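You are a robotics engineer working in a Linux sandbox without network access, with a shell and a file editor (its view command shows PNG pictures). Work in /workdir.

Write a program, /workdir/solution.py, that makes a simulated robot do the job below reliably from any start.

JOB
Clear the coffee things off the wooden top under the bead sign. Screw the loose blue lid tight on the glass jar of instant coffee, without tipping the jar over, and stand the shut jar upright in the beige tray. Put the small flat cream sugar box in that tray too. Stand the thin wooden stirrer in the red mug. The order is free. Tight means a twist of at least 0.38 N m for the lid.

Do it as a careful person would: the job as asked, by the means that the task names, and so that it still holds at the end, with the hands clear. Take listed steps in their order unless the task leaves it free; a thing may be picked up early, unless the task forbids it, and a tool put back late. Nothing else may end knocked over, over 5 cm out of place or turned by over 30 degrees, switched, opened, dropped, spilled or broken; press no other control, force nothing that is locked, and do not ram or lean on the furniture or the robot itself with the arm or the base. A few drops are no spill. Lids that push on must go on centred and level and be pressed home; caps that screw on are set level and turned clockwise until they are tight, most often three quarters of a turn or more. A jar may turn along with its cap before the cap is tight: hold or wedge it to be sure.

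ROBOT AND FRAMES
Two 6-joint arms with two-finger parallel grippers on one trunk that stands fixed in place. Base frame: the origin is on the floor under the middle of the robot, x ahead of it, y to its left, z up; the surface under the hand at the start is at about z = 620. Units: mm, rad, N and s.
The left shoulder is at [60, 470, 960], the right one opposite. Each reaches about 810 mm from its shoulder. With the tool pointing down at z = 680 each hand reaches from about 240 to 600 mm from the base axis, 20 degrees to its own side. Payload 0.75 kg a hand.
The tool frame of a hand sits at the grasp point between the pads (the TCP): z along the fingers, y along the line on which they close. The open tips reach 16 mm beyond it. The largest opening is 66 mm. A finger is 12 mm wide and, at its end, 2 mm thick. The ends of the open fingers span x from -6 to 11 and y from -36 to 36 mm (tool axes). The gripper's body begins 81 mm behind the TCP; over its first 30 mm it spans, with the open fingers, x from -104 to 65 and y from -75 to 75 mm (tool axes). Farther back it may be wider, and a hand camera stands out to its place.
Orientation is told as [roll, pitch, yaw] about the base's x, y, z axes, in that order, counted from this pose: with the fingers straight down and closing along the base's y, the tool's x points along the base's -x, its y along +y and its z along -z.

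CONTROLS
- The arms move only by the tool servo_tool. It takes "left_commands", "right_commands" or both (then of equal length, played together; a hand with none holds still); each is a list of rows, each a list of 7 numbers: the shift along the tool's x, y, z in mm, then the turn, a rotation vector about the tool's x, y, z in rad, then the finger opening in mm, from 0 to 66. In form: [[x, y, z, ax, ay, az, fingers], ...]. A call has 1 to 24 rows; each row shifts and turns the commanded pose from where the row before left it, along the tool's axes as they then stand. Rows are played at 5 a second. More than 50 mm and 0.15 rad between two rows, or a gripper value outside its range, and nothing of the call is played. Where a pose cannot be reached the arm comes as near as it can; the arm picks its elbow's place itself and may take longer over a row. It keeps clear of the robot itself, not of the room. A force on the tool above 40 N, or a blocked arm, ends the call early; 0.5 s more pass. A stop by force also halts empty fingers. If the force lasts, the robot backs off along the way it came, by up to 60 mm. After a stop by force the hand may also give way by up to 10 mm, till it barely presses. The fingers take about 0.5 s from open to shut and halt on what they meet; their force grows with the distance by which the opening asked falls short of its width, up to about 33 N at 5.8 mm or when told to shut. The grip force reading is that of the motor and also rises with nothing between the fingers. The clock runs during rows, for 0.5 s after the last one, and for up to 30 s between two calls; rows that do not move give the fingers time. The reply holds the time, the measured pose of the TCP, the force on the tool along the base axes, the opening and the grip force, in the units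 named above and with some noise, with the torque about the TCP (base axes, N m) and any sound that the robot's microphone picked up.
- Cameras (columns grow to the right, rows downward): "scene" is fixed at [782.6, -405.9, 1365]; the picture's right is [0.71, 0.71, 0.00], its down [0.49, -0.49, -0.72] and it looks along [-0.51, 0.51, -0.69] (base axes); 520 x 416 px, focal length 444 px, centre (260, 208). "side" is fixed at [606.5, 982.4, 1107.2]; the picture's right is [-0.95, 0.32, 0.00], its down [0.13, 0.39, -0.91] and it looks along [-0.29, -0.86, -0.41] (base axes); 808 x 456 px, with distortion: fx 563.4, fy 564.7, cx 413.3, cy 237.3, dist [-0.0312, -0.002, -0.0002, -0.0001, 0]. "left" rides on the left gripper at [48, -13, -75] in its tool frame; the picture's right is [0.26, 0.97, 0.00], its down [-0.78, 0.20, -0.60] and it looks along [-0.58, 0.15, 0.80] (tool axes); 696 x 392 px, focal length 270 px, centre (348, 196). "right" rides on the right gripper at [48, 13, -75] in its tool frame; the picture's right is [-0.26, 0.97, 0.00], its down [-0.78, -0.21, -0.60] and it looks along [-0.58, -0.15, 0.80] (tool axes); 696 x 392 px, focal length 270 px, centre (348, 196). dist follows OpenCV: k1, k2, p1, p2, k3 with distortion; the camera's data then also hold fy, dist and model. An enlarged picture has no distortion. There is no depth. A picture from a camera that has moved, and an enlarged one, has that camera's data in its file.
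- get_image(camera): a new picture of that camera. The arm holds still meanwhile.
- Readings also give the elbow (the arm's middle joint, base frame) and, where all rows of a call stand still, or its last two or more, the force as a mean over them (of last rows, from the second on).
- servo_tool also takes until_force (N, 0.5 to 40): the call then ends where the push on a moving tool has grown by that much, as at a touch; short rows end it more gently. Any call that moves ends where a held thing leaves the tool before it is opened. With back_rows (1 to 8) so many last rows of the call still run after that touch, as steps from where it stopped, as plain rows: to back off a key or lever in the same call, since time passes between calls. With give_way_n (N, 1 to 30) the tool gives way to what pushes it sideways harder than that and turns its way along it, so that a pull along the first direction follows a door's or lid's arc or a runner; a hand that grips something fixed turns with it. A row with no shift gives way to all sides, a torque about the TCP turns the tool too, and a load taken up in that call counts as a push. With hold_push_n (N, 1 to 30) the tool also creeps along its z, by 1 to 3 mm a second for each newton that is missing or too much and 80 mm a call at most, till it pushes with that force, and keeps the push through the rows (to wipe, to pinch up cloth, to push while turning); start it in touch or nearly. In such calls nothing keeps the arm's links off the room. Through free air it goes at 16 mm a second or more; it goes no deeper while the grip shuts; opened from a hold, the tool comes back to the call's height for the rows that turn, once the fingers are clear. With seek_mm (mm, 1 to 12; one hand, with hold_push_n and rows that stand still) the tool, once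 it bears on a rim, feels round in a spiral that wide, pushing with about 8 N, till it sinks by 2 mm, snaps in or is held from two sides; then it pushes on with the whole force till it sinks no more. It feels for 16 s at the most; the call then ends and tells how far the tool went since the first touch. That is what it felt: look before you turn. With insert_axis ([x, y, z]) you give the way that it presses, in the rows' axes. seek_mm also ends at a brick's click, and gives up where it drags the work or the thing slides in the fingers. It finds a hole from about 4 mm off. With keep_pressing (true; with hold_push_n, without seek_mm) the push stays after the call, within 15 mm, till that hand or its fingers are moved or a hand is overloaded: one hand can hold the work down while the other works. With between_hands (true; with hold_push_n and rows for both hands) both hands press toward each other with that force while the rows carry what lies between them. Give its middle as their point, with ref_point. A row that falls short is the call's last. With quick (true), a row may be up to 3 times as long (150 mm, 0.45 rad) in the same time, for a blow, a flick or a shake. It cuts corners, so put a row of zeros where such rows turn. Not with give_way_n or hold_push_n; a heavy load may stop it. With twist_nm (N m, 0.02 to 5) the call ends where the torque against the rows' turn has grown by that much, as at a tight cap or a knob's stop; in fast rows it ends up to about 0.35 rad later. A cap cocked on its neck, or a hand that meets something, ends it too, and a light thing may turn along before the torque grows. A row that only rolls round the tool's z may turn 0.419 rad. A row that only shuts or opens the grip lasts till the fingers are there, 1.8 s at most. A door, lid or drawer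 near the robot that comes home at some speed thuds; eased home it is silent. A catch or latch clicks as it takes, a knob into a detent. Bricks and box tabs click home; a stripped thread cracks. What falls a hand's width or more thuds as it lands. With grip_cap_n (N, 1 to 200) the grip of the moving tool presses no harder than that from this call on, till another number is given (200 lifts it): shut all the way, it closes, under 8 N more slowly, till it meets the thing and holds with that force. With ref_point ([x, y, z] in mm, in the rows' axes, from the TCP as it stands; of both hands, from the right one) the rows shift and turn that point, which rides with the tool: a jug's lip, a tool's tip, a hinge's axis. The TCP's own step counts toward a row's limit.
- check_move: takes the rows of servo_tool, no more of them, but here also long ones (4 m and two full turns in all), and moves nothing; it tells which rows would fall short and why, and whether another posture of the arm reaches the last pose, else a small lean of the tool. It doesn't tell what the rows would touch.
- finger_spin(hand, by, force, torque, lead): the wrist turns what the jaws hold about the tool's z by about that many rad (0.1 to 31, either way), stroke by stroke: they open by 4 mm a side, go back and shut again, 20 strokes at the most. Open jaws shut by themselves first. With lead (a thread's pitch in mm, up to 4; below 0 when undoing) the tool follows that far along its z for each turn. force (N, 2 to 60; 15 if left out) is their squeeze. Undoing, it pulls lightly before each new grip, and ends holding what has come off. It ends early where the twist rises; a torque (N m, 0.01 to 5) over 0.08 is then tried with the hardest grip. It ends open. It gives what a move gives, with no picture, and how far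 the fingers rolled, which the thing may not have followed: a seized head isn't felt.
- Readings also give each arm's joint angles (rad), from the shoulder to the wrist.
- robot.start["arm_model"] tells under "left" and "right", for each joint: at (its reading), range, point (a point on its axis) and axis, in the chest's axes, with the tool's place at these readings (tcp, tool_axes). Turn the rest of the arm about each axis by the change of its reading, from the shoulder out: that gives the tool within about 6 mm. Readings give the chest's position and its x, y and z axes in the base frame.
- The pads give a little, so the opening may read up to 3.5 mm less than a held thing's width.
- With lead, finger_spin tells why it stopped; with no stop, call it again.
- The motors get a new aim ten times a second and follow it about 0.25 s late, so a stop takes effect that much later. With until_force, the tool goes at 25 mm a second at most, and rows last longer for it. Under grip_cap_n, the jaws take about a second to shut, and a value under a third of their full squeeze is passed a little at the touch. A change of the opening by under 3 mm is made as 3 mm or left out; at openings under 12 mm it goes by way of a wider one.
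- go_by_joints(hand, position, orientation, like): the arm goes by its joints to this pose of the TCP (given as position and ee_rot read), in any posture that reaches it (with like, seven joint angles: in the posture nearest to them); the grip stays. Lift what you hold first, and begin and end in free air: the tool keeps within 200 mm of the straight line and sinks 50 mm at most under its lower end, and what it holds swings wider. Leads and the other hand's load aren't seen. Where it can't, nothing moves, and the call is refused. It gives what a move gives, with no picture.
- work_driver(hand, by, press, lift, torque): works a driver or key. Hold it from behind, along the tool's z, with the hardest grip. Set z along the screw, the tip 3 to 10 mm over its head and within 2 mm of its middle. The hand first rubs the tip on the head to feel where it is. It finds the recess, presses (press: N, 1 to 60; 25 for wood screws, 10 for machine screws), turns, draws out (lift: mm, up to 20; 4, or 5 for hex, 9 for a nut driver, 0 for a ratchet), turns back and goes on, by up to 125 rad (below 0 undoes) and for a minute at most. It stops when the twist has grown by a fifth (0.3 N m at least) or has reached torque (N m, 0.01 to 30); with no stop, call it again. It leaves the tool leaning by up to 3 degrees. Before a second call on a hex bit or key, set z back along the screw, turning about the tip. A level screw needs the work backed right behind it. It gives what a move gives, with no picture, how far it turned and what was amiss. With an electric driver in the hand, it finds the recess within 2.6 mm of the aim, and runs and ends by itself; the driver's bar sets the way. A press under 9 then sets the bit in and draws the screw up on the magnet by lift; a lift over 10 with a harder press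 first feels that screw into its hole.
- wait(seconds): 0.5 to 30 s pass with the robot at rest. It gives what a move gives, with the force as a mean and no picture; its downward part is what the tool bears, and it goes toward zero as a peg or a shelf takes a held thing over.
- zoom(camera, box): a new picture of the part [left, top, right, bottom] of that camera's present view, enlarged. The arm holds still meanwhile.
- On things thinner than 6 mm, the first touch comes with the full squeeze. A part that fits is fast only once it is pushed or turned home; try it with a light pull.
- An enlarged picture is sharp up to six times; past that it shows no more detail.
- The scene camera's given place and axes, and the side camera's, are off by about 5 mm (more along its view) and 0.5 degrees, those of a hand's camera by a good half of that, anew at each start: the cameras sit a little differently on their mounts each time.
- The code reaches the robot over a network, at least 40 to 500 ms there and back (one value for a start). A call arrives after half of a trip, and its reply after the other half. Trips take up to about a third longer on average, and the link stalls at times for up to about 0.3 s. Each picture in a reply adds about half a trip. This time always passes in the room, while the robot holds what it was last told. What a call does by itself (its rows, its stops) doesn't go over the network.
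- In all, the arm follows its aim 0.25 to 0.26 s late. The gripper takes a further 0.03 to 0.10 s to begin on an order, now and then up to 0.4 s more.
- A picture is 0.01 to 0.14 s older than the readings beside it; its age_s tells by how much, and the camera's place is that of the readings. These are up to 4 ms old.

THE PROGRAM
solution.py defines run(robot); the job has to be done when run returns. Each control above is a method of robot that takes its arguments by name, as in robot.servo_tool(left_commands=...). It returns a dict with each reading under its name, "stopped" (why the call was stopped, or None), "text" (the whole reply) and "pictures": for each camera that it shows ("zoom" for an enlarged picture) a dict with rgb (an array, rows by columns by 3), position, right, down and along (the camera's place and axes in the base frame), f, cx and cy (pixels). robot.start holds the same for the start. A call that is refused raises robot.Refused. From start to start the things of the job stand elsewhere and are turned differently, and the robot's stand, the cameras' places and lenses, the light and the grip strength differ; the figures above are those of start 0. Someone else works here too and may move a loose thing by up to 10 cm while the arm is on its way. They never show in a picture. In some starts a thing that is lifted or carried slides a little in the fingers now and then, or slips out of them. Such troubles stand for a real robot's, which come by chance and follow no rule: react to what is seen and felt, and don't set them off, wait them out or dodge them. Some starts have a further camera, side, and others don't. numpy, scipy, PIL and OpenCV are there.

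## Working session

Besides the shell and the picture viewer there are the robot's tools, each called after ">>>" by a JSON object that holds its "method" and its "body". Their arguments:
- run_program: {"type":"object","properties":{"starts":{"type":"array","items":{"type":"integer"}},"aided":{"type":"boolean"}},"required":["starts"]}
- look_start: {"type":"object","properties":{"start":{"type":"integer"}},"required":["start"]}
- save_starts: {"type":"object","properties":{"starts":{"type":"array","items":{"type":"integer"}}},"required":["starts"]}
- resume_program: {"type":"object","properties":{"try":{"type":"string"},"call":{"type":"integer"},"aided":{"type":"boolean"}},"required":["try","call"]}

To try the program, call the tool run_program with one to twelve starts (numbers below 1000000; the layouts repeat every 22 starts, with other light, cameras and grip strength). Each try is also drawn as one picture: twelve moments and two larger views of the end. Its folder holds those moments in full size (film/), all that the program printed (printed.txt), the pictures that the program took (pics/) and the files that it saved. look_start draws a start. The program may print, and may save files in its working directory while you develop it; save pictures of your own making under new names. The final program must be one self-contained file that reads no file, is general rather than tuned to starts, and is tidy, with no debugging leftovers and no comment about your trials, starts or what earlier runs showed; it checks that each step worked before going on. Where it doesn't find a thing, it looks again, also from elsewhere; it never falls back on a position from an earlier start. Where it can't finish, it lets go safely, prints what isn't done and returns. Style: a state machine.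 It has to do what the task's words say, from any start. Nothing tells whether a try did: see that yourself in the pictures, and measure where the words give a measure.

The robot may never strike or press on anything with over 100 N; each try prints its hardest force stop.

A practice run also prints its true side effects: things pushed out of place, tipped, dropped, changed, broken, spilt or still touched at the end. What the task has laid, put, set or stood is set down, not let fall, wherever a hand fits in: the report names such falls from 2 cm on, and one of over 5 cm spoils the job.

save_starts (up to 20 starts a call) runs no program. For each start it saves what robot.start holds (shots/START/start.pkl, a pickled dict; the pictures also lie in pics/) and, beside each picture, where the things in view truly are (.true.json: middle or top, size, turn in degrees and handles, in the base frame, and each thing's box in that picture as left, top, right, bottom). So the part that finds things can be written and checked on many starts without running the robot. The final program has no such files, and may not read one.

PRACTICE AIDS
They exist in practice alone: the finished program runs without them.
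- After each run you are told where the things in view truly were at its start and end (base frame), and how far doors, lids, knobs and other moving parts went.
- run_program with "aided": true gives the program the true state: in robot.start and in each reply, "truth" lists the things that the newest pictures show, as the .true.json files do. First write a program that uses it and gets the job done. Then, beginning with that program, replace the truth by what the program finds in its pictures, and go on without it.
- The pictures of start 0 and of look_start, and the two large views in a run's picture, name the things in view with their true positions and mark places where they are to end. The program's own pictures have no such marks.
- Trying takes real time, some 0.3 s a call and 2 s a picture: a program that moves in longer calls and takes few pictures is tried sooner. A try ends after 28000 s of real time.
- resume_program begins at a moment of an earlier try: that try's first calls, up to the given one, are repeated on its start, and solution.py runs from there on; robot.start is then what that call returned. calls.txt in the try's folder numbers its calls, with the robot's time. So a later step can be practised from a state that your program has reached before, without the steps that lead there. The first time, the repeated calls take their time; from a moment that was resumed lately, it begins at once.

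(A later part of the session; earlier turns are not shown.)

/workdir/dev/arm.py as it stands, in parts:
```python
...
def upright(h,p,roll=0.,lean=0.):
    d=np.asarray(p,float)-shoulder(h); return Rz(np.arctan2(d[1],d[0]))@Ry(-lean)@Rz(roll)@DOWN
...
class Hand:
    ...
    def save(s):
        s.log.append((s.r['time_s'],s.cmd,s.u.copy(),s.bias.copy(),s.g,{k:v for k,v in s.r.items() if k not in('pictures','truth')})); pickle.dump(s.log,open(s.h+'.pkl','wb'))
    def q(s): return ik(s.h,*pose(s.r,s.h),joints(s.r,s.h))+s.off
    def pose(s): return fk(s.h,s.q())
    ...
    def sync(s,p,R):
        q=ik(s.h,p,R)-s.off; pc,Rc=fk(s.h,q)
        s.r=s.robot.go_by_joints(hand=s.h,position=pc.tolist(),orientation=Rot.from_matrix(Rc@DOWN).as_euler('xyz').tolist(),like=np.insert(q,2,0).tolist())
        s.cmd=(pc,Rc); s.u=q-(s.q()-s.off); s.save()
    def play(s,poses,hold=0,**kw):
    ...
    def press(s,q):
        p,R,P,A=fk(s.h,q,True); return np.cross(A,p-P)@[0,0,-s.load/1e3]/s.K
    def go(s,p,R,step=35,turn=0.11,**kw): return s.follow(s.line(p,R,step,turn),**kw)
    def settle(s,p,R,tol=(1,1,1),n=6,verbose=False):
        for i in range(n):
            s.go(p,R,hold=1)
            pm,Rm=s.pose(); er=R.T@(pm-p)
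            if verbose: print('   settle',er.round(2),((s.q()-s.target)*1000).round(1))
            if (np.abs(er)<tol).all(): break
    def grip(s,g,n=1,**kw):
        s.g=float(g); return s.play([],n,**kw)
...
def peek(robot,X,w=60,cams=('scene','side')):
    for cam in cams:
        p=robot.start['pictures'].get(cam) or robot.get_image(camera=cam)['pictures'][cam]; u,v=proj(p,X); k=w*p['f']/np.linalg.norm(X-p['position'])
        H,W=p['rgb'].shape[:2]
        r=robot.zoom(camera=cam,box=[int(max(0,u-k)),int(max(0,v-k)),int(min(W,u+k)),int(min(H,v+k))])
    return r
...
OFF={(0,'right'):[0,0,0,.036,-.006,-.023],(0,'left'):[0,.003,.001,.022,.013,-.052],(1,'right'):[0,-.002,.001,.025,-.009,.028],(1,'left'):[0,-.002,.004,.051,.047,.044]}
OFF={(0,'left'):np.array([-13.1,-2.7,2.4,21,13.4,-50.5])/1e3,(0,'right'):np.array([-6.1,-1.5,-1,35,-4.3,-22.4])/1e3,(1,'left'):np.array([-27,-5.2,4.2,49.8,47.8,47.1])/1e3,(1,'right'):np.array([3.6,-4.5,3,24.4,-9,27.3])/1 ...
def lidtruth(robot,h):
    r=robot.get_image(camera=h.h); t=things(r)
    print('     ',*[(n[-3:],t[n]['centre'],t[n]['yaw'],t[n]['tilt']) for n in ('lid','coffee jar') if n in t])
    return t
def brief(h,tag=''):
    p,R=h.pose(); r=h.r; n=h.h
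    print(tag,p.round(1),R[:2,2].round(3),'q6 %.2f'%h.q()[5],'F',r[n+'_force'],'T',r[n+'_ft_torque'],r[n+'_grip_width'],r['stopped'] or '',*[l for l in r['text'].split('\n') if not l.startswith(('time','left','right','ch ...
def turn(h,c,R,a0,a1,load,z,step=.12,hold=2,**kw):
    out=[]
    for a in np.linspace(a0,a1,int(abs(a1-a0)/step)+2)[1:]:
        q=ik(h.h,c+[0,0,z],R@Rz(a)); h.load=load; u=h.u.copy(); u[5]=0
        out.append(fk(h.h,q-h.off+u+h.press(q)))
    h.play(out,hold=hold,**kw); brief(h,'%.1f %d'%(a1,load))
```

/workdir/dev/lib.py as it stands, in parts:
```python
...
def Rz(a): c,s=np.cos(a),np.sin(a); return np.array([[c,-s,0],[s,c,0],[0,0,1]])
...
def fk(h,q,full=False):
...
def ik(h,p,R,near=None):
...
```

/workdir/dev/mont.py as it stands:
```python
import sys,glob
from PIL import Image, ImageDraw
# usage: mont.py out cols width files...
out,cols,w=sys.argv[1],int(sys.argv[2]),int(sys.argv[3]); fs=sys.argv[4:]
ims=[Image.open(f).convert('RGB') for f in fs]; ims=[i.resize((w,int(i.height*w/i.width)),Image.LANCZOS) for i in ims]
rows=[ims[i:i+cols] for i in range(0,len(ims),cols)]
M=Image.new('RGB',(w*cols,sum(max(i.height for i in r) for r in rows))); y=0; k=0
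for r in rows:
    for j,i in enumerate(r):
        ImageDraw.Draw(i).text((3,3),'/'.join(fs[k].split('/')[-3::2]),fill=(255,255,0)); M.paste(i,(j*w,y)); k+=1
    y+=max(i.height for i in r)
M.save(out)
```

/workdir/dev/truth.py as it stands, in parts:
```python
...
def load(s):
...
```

>>> {"method": "resume_program", "body": {"try": "025_start0", "call": 29, "aided": true}}

```text
start 0: the program ran to its end; ended at 82 s after 36 calls; force stops 0; side effects: coffee jar/cap is still touched; staff mug0 is still touched; picture: runs/029_start0/film.png
truly, at the start (base frame, mm): coffee jar middle [256.0, 176.0, 701.0], turned 21.0 degrees; wooden stirrer middle [470.0, -134.0, 622.0], turned -174.0 degrees; staff mug0 top [362.0, -33.0, 626.0], turned -2.0 degrees; finished work tray top [361.0, 405.0, 622.0], turned -40.0 degrees; sugar box middle [619.0, 189.0, 626.0], turned -34.0 degrees; mug middle [381.0, -34.0, 668.0], turned -2.0 degrees; lid middle [310.0, 60.0, 633.0], turned -90.0 degrees; finished work tray middle [361.0, 405.0, 640.0], turned -40.0 degrees
truly, at the end (base frame, mm): coffee jar middle [367.0, 192.0, 701.0], turned -85.0 degrees; wooden stirrer middle [470.0, -134.0, 622.0], turned -174.0 degrees; staff mug0 top [362.0, -32.0, 629.0], turned -6.0 degrees; finished work tray top [361.0, 405.0, 622.0], turned -40.0 degrees; sugar box middle [619.0, 189.0, 626.0], turned -34.0 degrees; lid middle [366.0, 192.0, 774.0], turned 56.0 degrees; mug middle [382.0, -29.0, 670.0], turned -6.0 degrees; finished work tray middle [361.0, 405.0, 640.0], turned -40.0 degrees; letter L bead middle [787.0, 128.0, 786.0], turned -98.0 degrees; button middle [787.0, 233.0, 707.0], turned 153.0 degrees; letter E bead middle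 [787.0, 128.0, 713.0], turned -98.0 degrees; button middle [787.0, 267.0, 707.0], turned 29.0 degrees; letter R bead middle [787.0, 94.0, 859.0], turned -62.0 degrees; round bead middle [787.0, 233.0, 641.0], turned 85.0 degrees; round bead middle [787.0, 330.0, 714.0], turned 136.0 degrees
truly, parts that move: capsule machine crank turns from 0 (shut) to 1110 (open) degrees: 0 at the start, 0 to 0 on the way, 0 at the end
0.5 8 [364.9 191.6 783.7] [-0.003 -0.   ] q6 2.21 F [-0.3, 0.6, 13.3] T [0.0, 0.19, 0.18] 63.5 
      ('lid', [366.0, 192.0, 774.0], 55.0, 0) ('jar', [366.0, 192.0, 702.0], -85.0, 0)
sync [281.5   3.2 892.1] [0.112 0.24 ] q6 0.00 F [-6.4, -16.3, 0.4] T [-0.41, 0.14, 0.01] 66.1 
right [332.3 127.8 709.2] [0.396 0.884] q6 -0.02 F [-8.0, -12.6, 18.5] T [-0.68, -0.26, -0.34] 66.1 
[ 1.141  1.204  1.367 -0.013 -0.749 -0.017]
near [333.7 127.9 708. ] [0.399 0.881] q6 -0.03 F [-8.5, -8.1, 16.5] T [-0.95, -0.35, -0.32] 66.1 
28 [334.  128.1 708.2] [0.4   0.881] q6 -0.02 F [-7.5, -7.8, 14.7] T [-0.87, -0.33, -0.37] 66.1 
   s 55.9      ('lid', [366.0, 192.0, 774.0], 56.0, 0) ('jar', [366.0, 192.0, 702.0], -85.0, 0)
25 [334.2 128.3 708. ] [0.4  0.88] q6 -0.02 F [-9.7, -11.6, 16.9] T [-0.76, -0.38, -0.33] 66.1 
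   s 55.7      ('lid', [366.0, 192.0, 774.0], 56.0, 0) ('jar', [367.0, 192.0, 702.0], -85.0, 0)
22 [334.4 128.5 708.1] [0.4  0.88] q6 -0.02 F [-8.4, -11.1, 16.3] T [-0.69, -0.4, -0.23] 66.1 
   s 55.4      ('lid', [366.0, 192.0, 774.0], 56.0, 0) ('jar', [367.0, 192.0, 702.0], -85.0, 0)
19 [335.3 129.2 707.3] [0.401 0.876] q6 -0.02 F [-7.5, -13.0, 17.1] T [-0.62, -0.48, -0.16] 66.1 
   s 54.5      ('lid', [366.0, 192.0, 774.0], 56.0, 0) ('jar', [367.0, 192.0, 701.0], -85.0, 0)
16 [335.6 129.3 707.3] [0.401 0.876] q6 -0.02 F [-7.8, -11.8, 15.5] T [-0.53, -0.38, -0.15] 66.1 
   s 54.3      ('lid', [366.0, 192.0, 774.0], 56.0, 0) ('jar', [367.0, 192.0, 701.0], -85.0, 0)
13 [337.  130.8 707.2] [0.401 0.875] q6 -0.01 F [-8.9, -13.9, 15.9] T [-0.44, -0.29, -0.25] 66.1 
   s 52.3      ('lid', [366.0, 192.0, 774.0], 56.0, 0) ('jar', [367.0, 192.0, 701.0], -85.0, 0)
```

```bash
cd /workdir; R=$(ls -dt runs/* | head -1); head -6 $R/printed.txt; python3 dev/mont.py dev/t.png 3 480 $(ls $R/pics/*zoom.png $R/pics/*right.png | grep -v /000| sort| tail -6)
```

```text
0.5 8 [364.9 191.6 783.7] [-0.003 -0.   ] q6 2.21 F [-0.3, 0.6, 13.3] T [0.0, 0.19, 0.18] 63.5 
      ('lid', [366.0, 192.0, 774.0], 55.0, 0) ('jar', [366.0, 192.0, 702.0], -85.0, 0)
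sync [281.5   3.2 892.1] [0.112 0.24 ] q6 0.00 F [-6.4, -16.3, 0.4] T [-0.41, 0.14, 0.01] 66.1 
right [332.3 127.8 709.2] [0.396 0.884] q6 -0.02 F [-8.0, -12.6, 18.5] T [-0.68, -0.26, -0.34] 66.1 
[ 1.141  1.204  1.367 -0.013 -0.749 -0.017]
near [333.7 127.9 708. ] [0.399 0.881] q6 -0.03 F [-8.5, -8.1, 16.5] T [-0.95, -0.35, -0.32] 66.1 
```

View /workdir/dev/t.png

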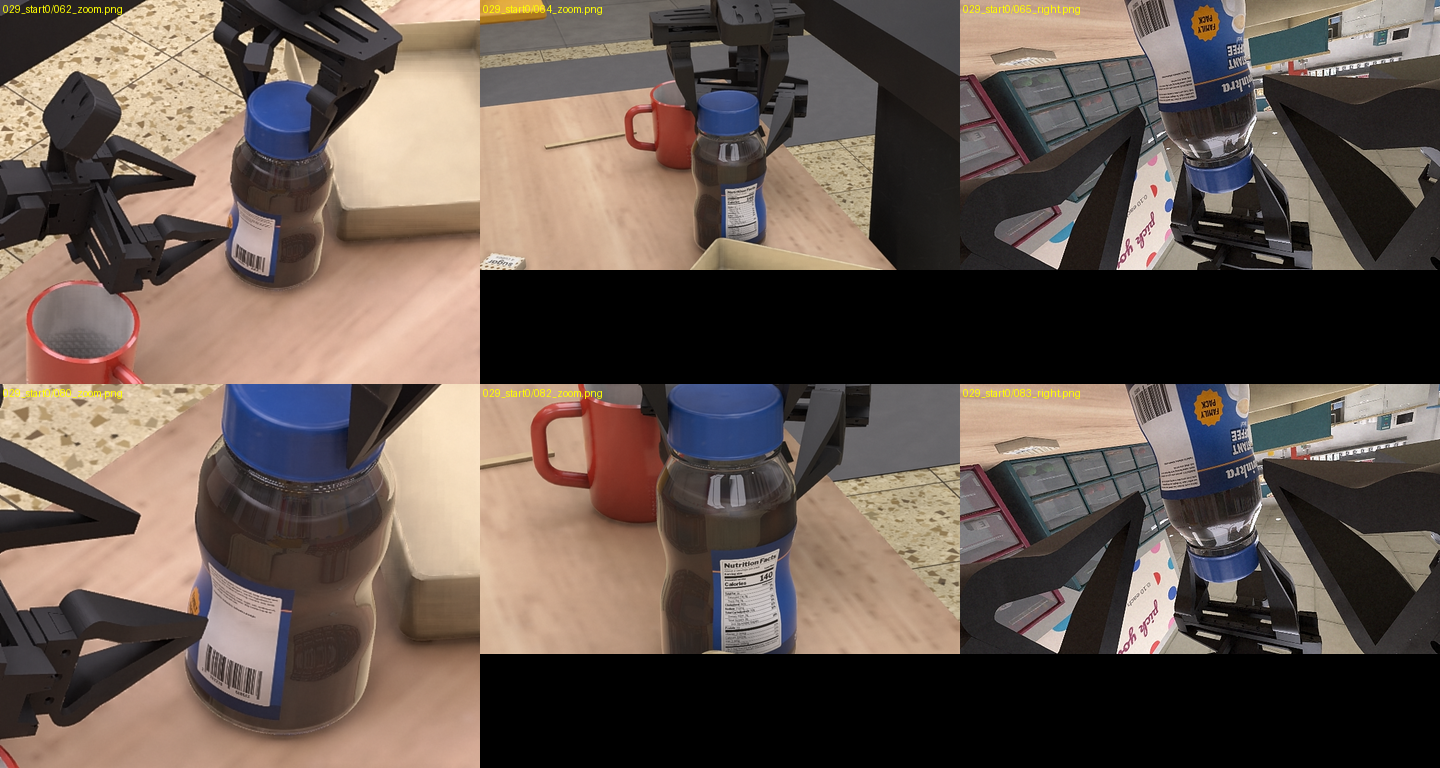

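```bash
cd /workdir; sed -n 29,38p runs/029_start0/calls.txt | tr '\n' ';'
cat > solution.py <<'EOF'
import sys; sys.path.insert(0,'/workdir/dev')
from arm import *
Hand.src='029_start0'
def run(robot):
    h=Hand(robot,'left',OFF[0,'left']); g=Hand(robot,'right',OFF[0,'right'])
    t=lidtruth(robot,h)
    jar=np.array(t['coffee jar']['centre'])*[1,1,0]; Rg=upright('right',jar,lean=1.35); ax=Rg[:,2]*[1,1,0]; ax/=np.linalg.norm(ax)
    def at(s,z): return jar+[0,0,z]-ax*s-Rg[:,2]*16,Rg
    g.sync(jar+[0,0,900]-ax*200,upright('right',jar,lean=.3))
    g.go(*at(90,830)); g.go(*at(50,752)); print(g.q())
    g.settle(*at(40,752),tol=(2,1,1)); brief(g,'near')
    for s in (25,20,15,10,5):
        g.settle(*at(s,752),tol=(1,1,1),n=2); brief(g,s); print('   s',((jar-g.pose()[0]-16*g.pose()[1][:,2])@ax).round(1),end=''); lidtruth(robot,h)
        g.grip(0,1,grip_cap_n=6); brief(g,'  shut'); g.grip(66,1)
    peek(robot,jar+[0,-20,760.],w=70); robot.get_image(camera='right')
EOF
```

```text
29 53.4 s servo_tool;30 55.1 s servo_tool;31 56.2 s servo_tool;32 58.0 s servo_tool;33 60.1 s servo_tool;34 60.3 s get_image;35 62.0 s go_by_joints;36 64.7 s servo_tool;37 66.6 s servo_tool;38 67.5 s servo_tool;
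```

>>> {"method": "resume_program", "body": {"try": "029_start0", "call": 33, "aided": true}}

```text
start 0: the program crashed; ended at 60 s after 0 calls; force stops 0; side effects: coffee jar/cap is still touched; picture: runs/030_start0/film.png
truly, at the start (base frame, mm): coffee jar middle [256.0, 176.0, 701.0], turned 21.0 degrees; wooden stirrer middle [470.0, -134.0, 622.0], turned -174.0 degrees; staff mug0 top [362.0, -33.0, 626.0], turned -2.0 degrees; finished work tray top [361.0, 405.0, 622.0], turned -40.0 degrees; sugar box middle [619.0, 189.0, 626.0], turned -34.0 degrees; mug middle [381.0, -34.0, 668.0], turned -2.0 degrees; lid middle [310.0, 60.0, 633.0], turned -90.0 degrees; finished work tray middle [361.0, 405.0, 640.0], turned -40.0 degrees
truly, at the end (base frame, mm): coffee jar middle [366.0, 192.0, 702.0], turned -85.0 degrees; wooden stirrer middle [470.0, -134.0, 622.0], turned -174.0 degrees; staff mug0 top [362.0, -33.0, 626.0], turned -2.0 degrees; finished work tray top [361.0, 405.0, 622.0], turned -40.0 degrees; sugar box middle [619.0, 189.0, 626.0], turned -34.0 degrees; lid middle [366.0, 192.0, 774.0], turned 55.0 degrees; mug middle [381.0, -34.0, 668.0], turned -2.0 degrees; finished work tray middle [361.0, 405.0, 640.0], turned -40.0 degrees; capsule machine crank middle [580.0, -530.0, 901.0], turned to 0.0 degrees (shut 0.0, open 1110.0); hopper capsule middle [649.0, -470.0, 1065.0], turned -91.0 degrees; hopper capsule middle [700.0, -470.0, 1065.0], turned -90.0 degrees; letter E bead middle [787.0, 128.0, 713.0], turned -98.0 degrees; letter E bead middle [787.0, 94.0, 713.0], turned -62.0 degrees; letter A bead middle [787.0, 128.0, 640.0], turned -98.0 degrees
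truly, parts that move: capsule machine crank turns from 0 (shut) to 1110 (open) degrees: 0 at the start, 0 to 0 on the way, 0 at the end
Traceback (most recent call last):
  File "solution.py", line 5, in run
    h=Hand(robot,'left',OFF[0,'left']); g=Hand(robot,'right',OFF[0,'right'])
                                          ~~~~^^^^^^^^^^^^^^^^^^^^^^^^^^^^^^
  File "/workdir/dev/arm.py", line 14, in __init__
    _,s.cmd,s.u,s.bias,s.g,_=s.log[-1]
                             ~~~~~^^^^
IndexError: list index out of range
```

```bash
cd /workdir; R=$(ls -dt runs/* | head -1); head -4 $R/printed.txt; python3 dev/mont.py dev/t.png 3 480 $(ls $R/pics/*zoom.png $R/pics/*right.png | grep -v /000| sort| tail -3)
```

```text
Traceback (most recent call last):
ls: cannot access 'runs/030_start0/pics/*right.png': No such file or directory
Traceback (most recent call last):
AttributeError: '_idat' object has no attribute 'fileno'

During handling of the above exception, another exception occurred:

Traceback (most recent call last):
  File "/workdir/dev/mont.py", line 12, in <module>
    M.save(out)
    ~~~~~~^^^^^
ValueError: cannot write empty image
```

View /workdir/dev/t.png

```bash
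cd /workdir; sed -i 's/            _,s.cmd,s.u,s.bias,s.g,_=s.log\[-1\]/            if s.log: _,s.cmd,s.u,s.bias,s.g,_=s.log[-1]; s.save()/' dev/arm.py
cat > dev/mont.py <<'EOF'
import sys,glob
from PIL import Image, ImageDraw
# usage: mont.py out cols width files...
out,cols,w=sys.argv[1],int(sys.argv[2]),int(sys.argv[3]); fs=sys.argv[4:]
if not fs: Image.new('RGB',(8,8)).save(out); print('no pictures'); sys.exit()
ims=[Image.open(f).convert('RGB') for f in fs]; ims=[i.resize((w,int(i.height*w/i.width)),Image.LANCZOS) for i in ims]
rows=[ims[i:i+cols] for i in range(0,len(ims),cols)]
M=Image.new('RGB',(w*cols,sum(max(i.height for i in r) for r in rows))); y=0; k=0
for r in rows:
    for j,i in enumerate(r):
        ImageDraw.Draw(i).text((3,3),'/'.join(fs[k].split('/')[-3::2]),fill=(255,255,0)); M.paste(i,(j*w,y)); k+=1
    y+=max(i.height for i in r)
M.save(out)
EOF
```

```text
(no output)
```

>>> {"method": "resume_program", "body": {"try": "029_start0", "call": 33, "aided": true}}

```text
start 0: the program ran to its end; ended at 96 s after 35 calls; force stops 0; side effects: coffee jar is still touched; coffee jar/cap is still touched; picture: runs/031_start0/film.png
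truly, at the start (base frame, mm): coffee jar middle [256.0, 176.0, 701.0], turned 21.0 degrees; wooden stirrer middle [470.0, -134.0, 622.0], turned -174.0 degrees; staff mug0 top [362.0, -33.0, 626.0], turned -2.0 degrees; finished work tray top [361.0, 405.0, 622.0], turned -40.0 degrees; sugar box middle [619.0, 189.0, 626.0], turned -34.0 degrees; mug middle [381.0, -34.0, 668.0], turned -2.0 degrees; lid middle [310.0, 60.0, 633.0], turned -90.0 degrees; finished work tray middle [361.0, 405.0, 640.0], turned -40.0 degrees
truly, at the end (base frame, mm): coffee jar middle [367.0, 192.0, 702.0], turned -84.0 degrees; wooden stirrer middle [470.0, -134.0, 622.0], turned -174.0 degrees; staff mug0 top [362.0, -33.0, 626.0], turned -2.0 degrees; finished work tray top [361.0, 405.0, 622.0], turned -40.0 degrees; sugar box middle [619.0, 189.0, 626.0], turned -34.0 degrees; lid middle [367.0, 192.0, 774.0], turned 56.0 degrees; mug middle [381.0, -34.0, 668.0], turned -2.0 degrees; finished work tray middle [361.0, 405.0, 640.0], turned -40.0 degrees; star charm middle [785.0, 232.0, 780.0], turned -139.0 degrees; letter L bead middle [787.0, 128.0, 786.0], turned -98.0 degrees; star charm middle [786.0, 269.0, 780.0], turned 97.0 degrees; button middle [787.0, 233.0, 707.0], turned 153.0 degrees; button middle [787.0, 267.0, 707.0], turned 29.0 degrees; button middle [787.0, 330.0, 780.0], turned -156.0 degrees; round bead middle [787.0, 233.0, 641.0], turned 85.0 degrees; round bead middle [787.0, 330.0, 714.0], turned 136.0 degrees
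truly, parts that move: capsule machine crank turns from 0 (shut) to 1110 (open) degrees: 0 at the start, 0 to 0 on the way, 0 at the end
      ('lid', [366.0, 192.0, 774.0], 55.0, 0) ('jar', [366.0, 192.0, 702.0], -85.0, 0)
[ 1.137  1.095  1.432 -0.    -0.728  0.002]
near [342.9 141.7 754.5] [0.407 0.886] q6 -0.00 F [-1.4, -4.9, -5.5] T [0.2, -0.1, 0.07] 66.1 
25 [346.2 154.9 752.1] [0.405 0.886] q6 0.00 F [6.5, 14.5, -13.5] T [0.3, -0.13, -0.06] 66.1 
   s 26.4      ('lid', [366.0, 192.0, 774.0], 56.0, 0) ('jar', [367.0, 192.0, 702.0], -85.0, 0)
  shut [346.4 154.6 752.4] [0.405 0.885] q6 0.00 F [3.6, 11.3, -4.2] T [-0.45, 0.21, -0.1] 37.4 
20 [350.6 160.1 755.7] [0.41  0.885] q6 -0.00 F [-9.7, -18.3, 10.2] T [0.35, -0.07, -0.06] 66.1 
   s 19.8      ('lid', [366.0, 192.0, 774.0], 56.0, 0) ('jar', [367.0, 192.0, 702.0], -84.0, 0)
  shut [349.4 161.  755.5] [0.405 0.887] q6 0.00 F [-6.8, -12.4, 7.1] T [0.3, -0.09, -0.08] 48.1 
15 [353.8 164.9 755.6] [0.408 0.886] q6 0.00 F [-8.8, -19.3, 9.0] T [0.39, -0.07, -0.1] 66.1 
   s 14.1      ('lid', [367.0, 192.0, 774.0], 56.0, 0) ('jar', [367.0, 192.0, 701.0], -84.0, 0)
  shut [351.5 166.1 755.6] [0.404 0.888] q6 0.00 F [-8.2, -16.0, 9.6] T [0.1, 0.02, -0.07] 59.2 
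10 [354.5 168.7 755.2] [0.412 0.885] q6 -0.01 F [-8.7, -19.7, 11.2] T [0.36, -0.18, 0.12] 66.1 
   s 10.3      ('lid', [367.0, 192.0, 774.0], 56.0, 0) ('jar', [367.0, 192.0, 701.0], -84.0, 0)
  shut [353.2 169.6 755.4] [0.406 0.887] q6 -0.00 F [-9.4, -17.3, 10.0] T [0.34, -0.12, 0.03] 62.6 
5 [355.5 174.1 755.1] [0.406 0.888] q6 0.00 F [-11.5, -20.1, 11.9] T [0.39, -0.1, 0.05] 65.8 
   s 5.0      ('lid', [367.0, 192.0, 774.0], 56.0, 0) ('jar', [367.0, 192.0, 701.0], -84.0, 0)
  shut [355.6 174.6 755. ] [0.406 0.888] q6 -0.00 F [-13.6, -24.1, 13.6] T [0.22, -0.01, 0.03] 65.5
```

```bash
cd /workdir; R=$(ls -dt runs/* | head -1); head -4 $R/printed.txt; python3 dev/mont.py dev/t.png 3 480 $(ls $R/pics/*zoom.png $R/pics/*right.png 2>/dev/null| grep -v /000| sort| tail -3)
```

```text
      ('lid', [366.0, 192.0, 774.0], 55.0, 0) ('jar', [366.0, 192.0, 702.0], -85.0, 0)
[ 1.137  1.095  1.432 -0.    -0.728  0.002]
near [342.9 141.7 754.5] [0.407 0.886] q6 -0.00 F [-1.4, -4.9, -5.5] T [0.2, -0.1, 0.07] 66.1 
25 [346.2 154.9 752.1] [0.405 0.886] q6 0.00 F [6.5, 14.5, -13.5] T [0.3, -0.13, -0.06] 66.1 
```

View /workdir/dev/t.png

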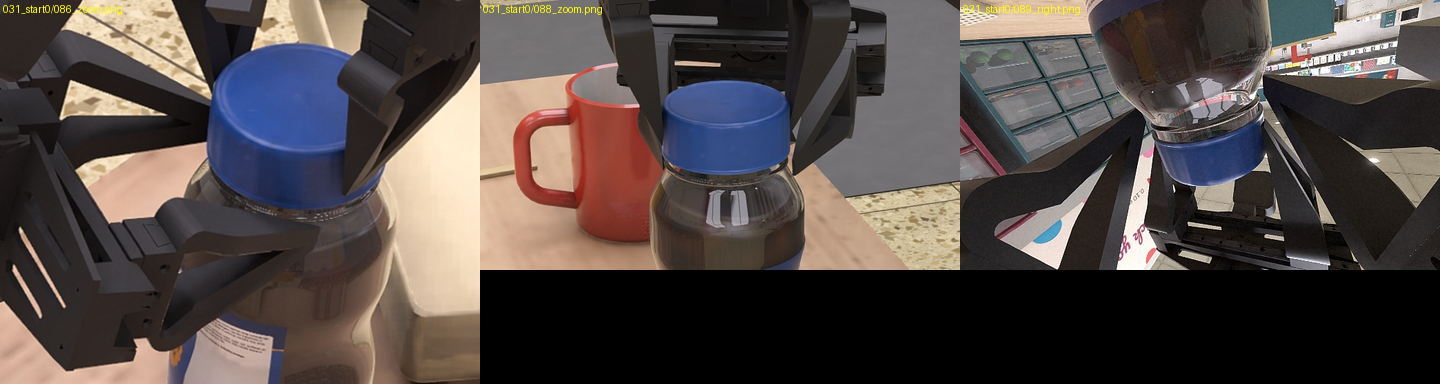

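```bash
cd /workdir; cat runs/031_start0/calls.txt | sed -n 50,62p | tr '\n' ';'; python3 - <<'EOF'
import pickle
for l in pickle.load(open('/workdir/runs/031_start0/right.pkl','rb'))[-11:]: print(l[0],l[4],l[5]['right_grip_width'])
EOF
cat > solution.py <<'EOF'
import sys; sys.path.insert(0,'/workdir/dev')
from arm import *
Hand.src='031_start0'
def run(robot):
    h=Hand(robot,'left',OFF[0,'left']); g=Hand(robot,'right',OFF[0,'right'])
    c=h.pose()[0]*[1,1,0]; R=upright(h.h,c,roll=2.7); a=.5
    for cap in (8,8,8,15,15,200,200):
        g.grip(0,1,grip_cap_n=cap); brief(g,'cap %d'%cap)
        turn(h,c,R,a,a+.12,8,783.5,step=.04,hold=0); a+=.12; print('    e6 %.3f'%(h.q()-h.off-ik(h.h,*h.cmd))[5],h.r['right_ft_torque'],h.r['right_grip_width'],h.r['right_grip_force'],end=''); lidtruth(robot,h)
    peek(robot,c+[0,-20,760.],w=70)
EOF
```

```text
50 81.7 s servo_tool;51 82.8 s servo_tool;52 83.0 s get_image;53 84.5 s servo_tool;54 85.5 s servo_tool;55 86.5 s servo_tool;56 86.7 s get_image;57 87.9 s servo_tool;58 89.3 s servo_tool;59 90.4 s servo_tool;60 91.5 s servo_tool;61 91.6 s get_image;62 93.3 s servo_tool;81.7 66.0 66.1
82.8 66.0 66.1
84.5 0.0 59.2
85.5 66.0 66.1
86.5 66.0 66.1
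87.9 0.0 62.6
89.3 66.0 65.5
90.4 66.0 65.8
91.5 66.0 65.8
93.3 0.0 65.5
94.2 66.0 66.1
```

>>> {"method": "resume_program", "body": {"try": "031_start0", "call": 56, "aided": true}}

```text
start 0: the program ran to its end; ended at 109 s after 25 calls; force stops 1, the hardest at 41 N; side effects: coffee jar is still touched; coffee jar/cap is still touched; picture: runs/032_start0/film.png
truly, at the start (base frame, mm): coffee jar middle [256.0, 176.0, 701.0], turned 21.0 degrees; wooden stirrer middle [470.0, -134.0, 622.0], turned -174.0 degrees; staff mug0 top [362.0, -33.0, 626.0], turned -2.0 degrees; finished work tray top [361.0, 405.0, 622.0], turned -40.0 degrees; sugar box middle [619.0, 189.0, 626.0], turned -34.0 degrees; mug middle [381.0, -34.0, 668.0], turned -2.0 degrees; lid middle [310.0, 60.0, 633.0], turned -90.0 degrees; finished work tray middle [361.0, 405.0, 640.0], turned -40.0 degrees
truly, at the end (base frame, mm): coffee jar middle [379.0, 210.0, 702.0], turned -120.0 degrees; wooden stirrer middle [470.0, -134.0, 622.0], turned -174.0 degrees; staff mug0 top [362.0, -33.0, 626.0], turned -2.0 degrees; finished work tray top [362.0, 406.0, 622.0], turned -40.0 degrees; sugar box middle [619.0, 189.0, 626.0], turned -34.0 degrees; lid middle [379.0, 210.0, 774.0], turned 9.0 degrees; mug middle [381.0, -34.0, 668.0], turned -2.0 degrees; finished work tray middle [362.0, 406.0, 640.0], turned -40.0 degrees; star charm middle [785.0, 232.0, 780.0], turned -139.0 degrees; star charm middle [786.0, 269.0, 780.0], turned 97.0 degrees; button middle [787.0, 233.0, 707.0], turned 153.0 degrees; letter L bead middle [787.0, 128.0, 786.0], turned -98.0 degrees; round bead middle [787.0, 233.0, 860.0], turned -71.0 degrees; button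 middle [787.0, 267.0, 707.0], turned 29.0 degrees; round bead middle [787.0, 267.0, 860.0], turned 165.0 degrees; letter R bead middle [787.0, 128.0, 859.0], turned -98.0 degrees
truly, parts that move: capsule machine crank turns from 0 (shut) to 1110 (open) degrees: 0 at the start, 0 to 0 on the way, 0 at the end
62.6 7.9      ('lid', [367.0, 192.0, 774.0], 50.0, 0) ('jar', [367.0, 192.0, 702.0], -84.0, 0)
cap 8 [353.2 170.  755.4] [0.407 0.887] q6 -0.00 F [-7.5, -14.7, 9.1] T [0.18, -0.13, -0.11] 62.6 
0.7 8 [366.  194.1 783.1] [-0.002  0.   ] q6 1.98 F [2.4, -1.6, 16.3] T [-0.22, -0.2, 0.32] 63.2 
    e6 0.025 [0.16, -0.01, -0.15] 61.8 5.4      ('lid', [367.0, 194.0, 774.0], 44.0, 0) ('jar', [367.0, 194.0, 702.0], -88.0, 0)
cap 8 [353.2 170.4 755.6] [0.406 0.888] q6 0.00 F [-9.8, -18.3, 11.4] T [0.04, 0.02, 0.08] 60.6 
0.9 8 [366.5 196.7 783. ] [0.001 0.004] q6 1.86 F [-0.6, 2.0, 14.7] T [-0.08, 0.07, 0.24] 63.2 
    e6 0.025 [-0.41, 0.14, 0.07] 57.4 7.4      ('lid', [368.0, 197.0, 774.0], 37.0, 0) ('jar', [368.0, 197.0, 701.0], -94.0, 0)
cap 15 [353.5 170.6 756. ] [0.405 0.889] q6 0.01 F [-4.0, -8.0, 7.0] T [-0.15, 0.19, 0.08] 56.5 
1.0 8 [368.1 199.3 782.8] [-0.001  0.007] q6 1.75 F [6.9, -0.3, 18.4] T [0.24, 0.59, 0.4] 63.2 
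    e6 0.029 [-0.09, 0.11, 0.04] 52.8 12.1      ('lid', [370.0, 199.0, 774.0], 31.0, 0) ('jar', [370.0, 199.0, 701.0], -99.0, 0)
cap 15 [353.8 170.7 756.2] [0.41  0.887] q6 -0.00 F [-5.2, -7.2, 6.1] T [-0.12, 0.17, -0.01] 52.8 
1.1 8 [369.5 201.2 782.7] [0.001 0.008] q6 1.62 F [3.6, 4.4, 16.2] T [0.0, -0.04, 0.26] 63.2 
    e6 0.016 [0.33, -0.16, 0.07] 49.6 10.5      ('lid', [371.0, 201.0, 774.0], 24.0, 0) ('jar', [371.0, 201.0, 701.0], -104.0, 0)
cap 200 [361.1 168.2 760.1] [0.416 0.886] q6 0.00 F [-1.3, -6.8, 1.2] T [0.37, -0.13, -0.11] 0.0 stopped in row 1 (right hand): the force on the tool passed its limit at 41 N (the readings are from after the stop); the commanded pose is now the measured one stops so far: 1, the hardest at 41 N stopped in row 1 (right hand): the force on the tool passed its limit at 41 N (the readings are from after the stop); the commanded pose is now the measured one
1.2 8 [376.2 210.3 782.6] [0.009 0.021] q6 1.49 F [0.3, 7.4, -1.8] T [-0.26, -0.71, 0.08] 63.2  stops so far: 1, the hardest at 41 N
    e6 0.007 [0.1, -0.03, -0.03] 0.0 25.6      ('lid', [379.0, 210.0, 774.0], 17.0, 0) ('jar', [379.0, 210.0, 702.0], -112.0, 0)
cap 200 [358.8 169.6 759.8] [0.413 0.888] q6 -0.00 F [0.3, -3.8, 0.6] T [0.13, -0.09, 0.0] 0.0  stops so far: 1, the hardest at 41 N
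1.3 8 [376.4 210.1 782.7] [0.009 0.021] q6 1.36 F [-3.0, 8.4, -2.0] T [-0.12, -0.73, -0.01] 63.2  stops so far: 1, the hardest at 41 N
    e6 0.000 [0.14, 0.0, -0.05] 0.0 26.2      ('lid', [379.0, 210.0, 774.0], 9.0, 0) ('jar', [379.0, 210.0, 702.0], -119.0, 0)
```

```bash
cd /workdir; R=$(ls -dt runs/* | head -1); head -4 $R/printed.txt
```

```text
cap 8 [353.1 169.8 755.4] [0.406 0.887] q6 -0.00 F [-9.9, -17.5, 10.2] T [0.31, -0.15, 0.03] 62.6 
0.6 8 [365.2 192.6 783. ] [-0.002 -0.   ] q6 2.10 F [3.4, -3.1, 12.0] T [0.07, 0.09, 0.24] 63.2 
    e6 0.022 [0.15, -0.12, -0.09] 62.6 7.9      ('lid', [367.0, 192.0, 774.0], 50.0, 0) ('jar', [367.0, 192.0, 702.0], -84.0, 0)
cap 8 [353.2 170.  755.4] [0.407 0.887] q6 -0.00 F [-7.5, -14.7, 9.1] T [0.18, -0.13, -0.11] 62.6 
```

```bash
cd /workdir
cat > solution.py <<'EOF'
import sys; sys.path.insert(0,'/workdir/dev')
from arm import *
Hand.src='025_start0'
def run(robot):
    h=Hand(robot,'left',OFF[0,'left'])
    c=np.array([320,171,0.]); R=upright(h.h,c,roll=2.6)
    turn(h,c,R,0,.8,10,783.5); lidtruth(robot,h); u=h.u.copy(); u[5]=0
    for load,tw in ((28,.3),(28,.4),(28,.5),(28,.6),(28,.7),(15,.3),(15,.4),(15,.5)):
        z=h.pose()[0][2]; a=2.6-h.q()[5]; out=[]
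        for l,da in ((load/2,0),(load,0),(load,.04),(load,.08),(load,.12),(load,.16),(load,.2),(load,.24)):
            q=ik(h.h,c+[0,0,z],R@Rz(a+da)); h.load=l; out.append(fk(h.h,q-h.off+u+h.press(q)))
        h.play(out,twist_nm=tw); print(load,tw,h.pose()[0].round(1),'da %.3f'%(2.6-h.q()[5]-a),h.r['left_force'],h.r['left_ft_torque'],(h.r['stopped'] or '')[:110],end=''); t=lidtruth(robot,h)
        h.load=0; q=ik(h.h,c+[0,0,h.pose()[0][2]],R@Rz(2.6-h.q()[5])); h.play([fk(h.h,q-h.off+u)])
    print(t['lid'],t['coffee jar'])
EOF
```

```text
(no output)
```

>>> {"method": "resume_program", "body": {"try": "025_start0", "call": 29, "aided": true}}

```text
start 0: the program ran to its end; ended at 85 s after 26 calls; force stops 0; side effects: coffee jar/cap is still touched; picture: runs/033_start0/film.png
truly, at the start (base frame, mm): coffee jar middle [256.0, 176.0, 701.0], turned 21.0 degrees; wooden stirrer middle [470.0, -134.0, 622.0], turned -174.0 degrees; staff mug0 top [362.0, -33.0, 626.0], turned -2.0 degrees; finished work tray top [361.0, 405.0, 622.0], turned -40.0 degrees; sugar box middle [619.0, 189.0, 626.0], turned -34.0 degrees; mug middle [381.0, -34.0, 668.0], turned -2.0 degrees; lid middle [310.0, 60.0, 633.0], turned -90.0 degrees; finished work tray middle [361.0, 405.0, 640.0], turned -40.0 degrees
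truly, at the end (base frame, mm): coffee jar middle [320.0, 175.0, 702.0], turned 174.0 degrees; wooden stirrer middle [470.0, -134.0, 622.0], turned -174.0 degrees; staff mug0 top [362.0, -33.0, 626.0], turned -2.0 degrees; finished work tray top [361.0, 405.0, 622.0], turned -40.0 degrees; sugar box middle [619.0, 189.0, 626.0], turned -34.0 degrees; lid middle [320.0, 175.0, 774.0], turned -62.0 degrees; mug middle [381.0, -34.0, 668.0], turned -2.0 degrees; finished work tray middle [361.0, 405.0, 640.0], turned -40.0 degrees; capsule machine crank middle [580.0, -530.0, 901.0], turned to 0.0 degrees (shut 0.0, open 1110.0); hopper capsule middle [649.0, -470.0, 1065.0], turned -91.0 degrees; hopper capsule middle [700.0, -470.0, 1065.0], turned -90.0 degrees
truly, parts that move: capsule machine crank turns from 0 (shut) to 1110 (open) degrees: 0 at the start, 0 to 0 on the way, 0 at the end; top plan chest drawer slides from 0 (shut) to 613 (open) mm: 0 at the start, 0 to 0 on the way, 0 at the end
0.8 10 [319.7 171.2 783.2] [-0.002 -0.002] q6 1.83 F [-0.9, 0.2, 16.4] T [-0.4, -0.13, 0.42] 63.5 
      ('lid', [321.0, 171.0, 774.0], 27.0, 0) ('jar', [321.0, 171.0, 701.0], -105.0, 0)
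28 0.3 [318.9 172.  781.5] da 0.196 [6.3, -5.4, 31.2] [0.1, 0.34, 0.62]       ('lid', [320.0, 172.0, 774.0], 17.0, 0) ('jar', [320.0, 172.0, 701.0], -109.0, 0)
28 0.4 [317.1 173.2 779.5] da 0.200 [5.0, -6.6, 30.5] [-0.06, 0.21, 0.59]       ('lid', [319.0, 173.0, 774.0], 7.0, 0) ('jar', [319.0, 173.0, 701.0], -119.0, 0)
28 0.5 [316.7 173.8 778.4] da 0.205 [3.5, -6.2, 35.4] [0.28, 0.57, 0.49]       ('lid', [318.0, 174.0, 774.0], -4.0, 0) ('jar', [318.0, 174.0, 701.0], -130.0, 0)
28 0.6 [316.3 174.2 776.6] da 0.203 [3.2, -6.2, 33.9] [0.33, 0.49, 0.48]       ('lid', [318.0, 174.0, 774.0], -15.0, 0) ('jar', [318.0, 174.0, 701.0], -139.0, 0)
28 0.7 [316.9 175.  775.5] da 0.197 [0.1, -0.5, 34.2] [0.29, 0.47, 0.62]       ('lid', [318.0, 175.0, 774.0], -26.0, 0) ('jar', [318.0, 175.0, 701.0], -150.0, 0)
15 0.3 [317.4 175.2 774.6] da 0.205 [-7.3, 8.0, 21.1] [-0.38, 0.0, 0.46]       ('lid', [319.0, 175.0, 774.0], -37.0, 0) ('jar', [319.0, 175.0, 701.0], -161.0, 0)
15 0.4 [318.5 174.7 773.5] da 0.222 [1.9, -1.5, 20.0] [0.28, -0.07, 0.27]       ('lid', [320.0, 175.0, 774.0], -50.0, 0) ('jar', [320.0, 175.0, 701.0], -174.0, 0)
15 0.5 [318.8 174.8 772.4] da 0.218 [-2.8, 3.5, 21.5] [0.04, -0.1, 0.32]       ('lid', [320.0, 175.0, 774.0], -62.0, 0) ('jar', [320.0, 175.0, 701.0], 174.0, 0)
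{'name': 'lid', 'centre': [320.0, 175.0, 774.0], 'size': [66.0, 65.0, 26.0], 'yaw': -62.0, 'tilt': 0, 'foot_top_z': [761.0, 787.0]} {'name': 'coffee jar', 'centre': [320.0, 175.0, 701.0], 'size': [80.0, 80.0, 163.0], 'yaw': 174.0, 'tilt': 0, 'foot_top_z': [620.0, 783.0]}
```

```bash
cd /workdir; R=$(ls -dt runs/* | head -1); head -4 $R/printed.txt
```

```text
0.8 10 [319.7 171.2 783.2] [-0.002 -0.002] q6 1.83 F [-0.9, 0.2, 16.4] T [-0.4, -0.13, 0.42] 63.5 
      ('lid', [321.0, 171.0, 774.0], 27.0, 0) ('jar', [321.0, 171.0, 701.0], -105.0, 0)
28 0.3 [318.9 172.  781.5] da 0.196 [6.3, -5.4, 31.2] [0.1, 0.34, 0.62]       ('lid', [320.0, 172.0, 774.0], 17.0, 0) ('jar', [320.0, 172.0, 701.0], -109.0, 0)
28 0.4 [317.1 173.2 779.5] da 0.200 [5.0, -6.6, 30.5] [-0.06, 0.21, 0.59]       ('lid', [319.0, 173.0, 774.0], 7.0, 0) ('jar', [319.0, 173.0, 701.0], -119.0, 0)
```

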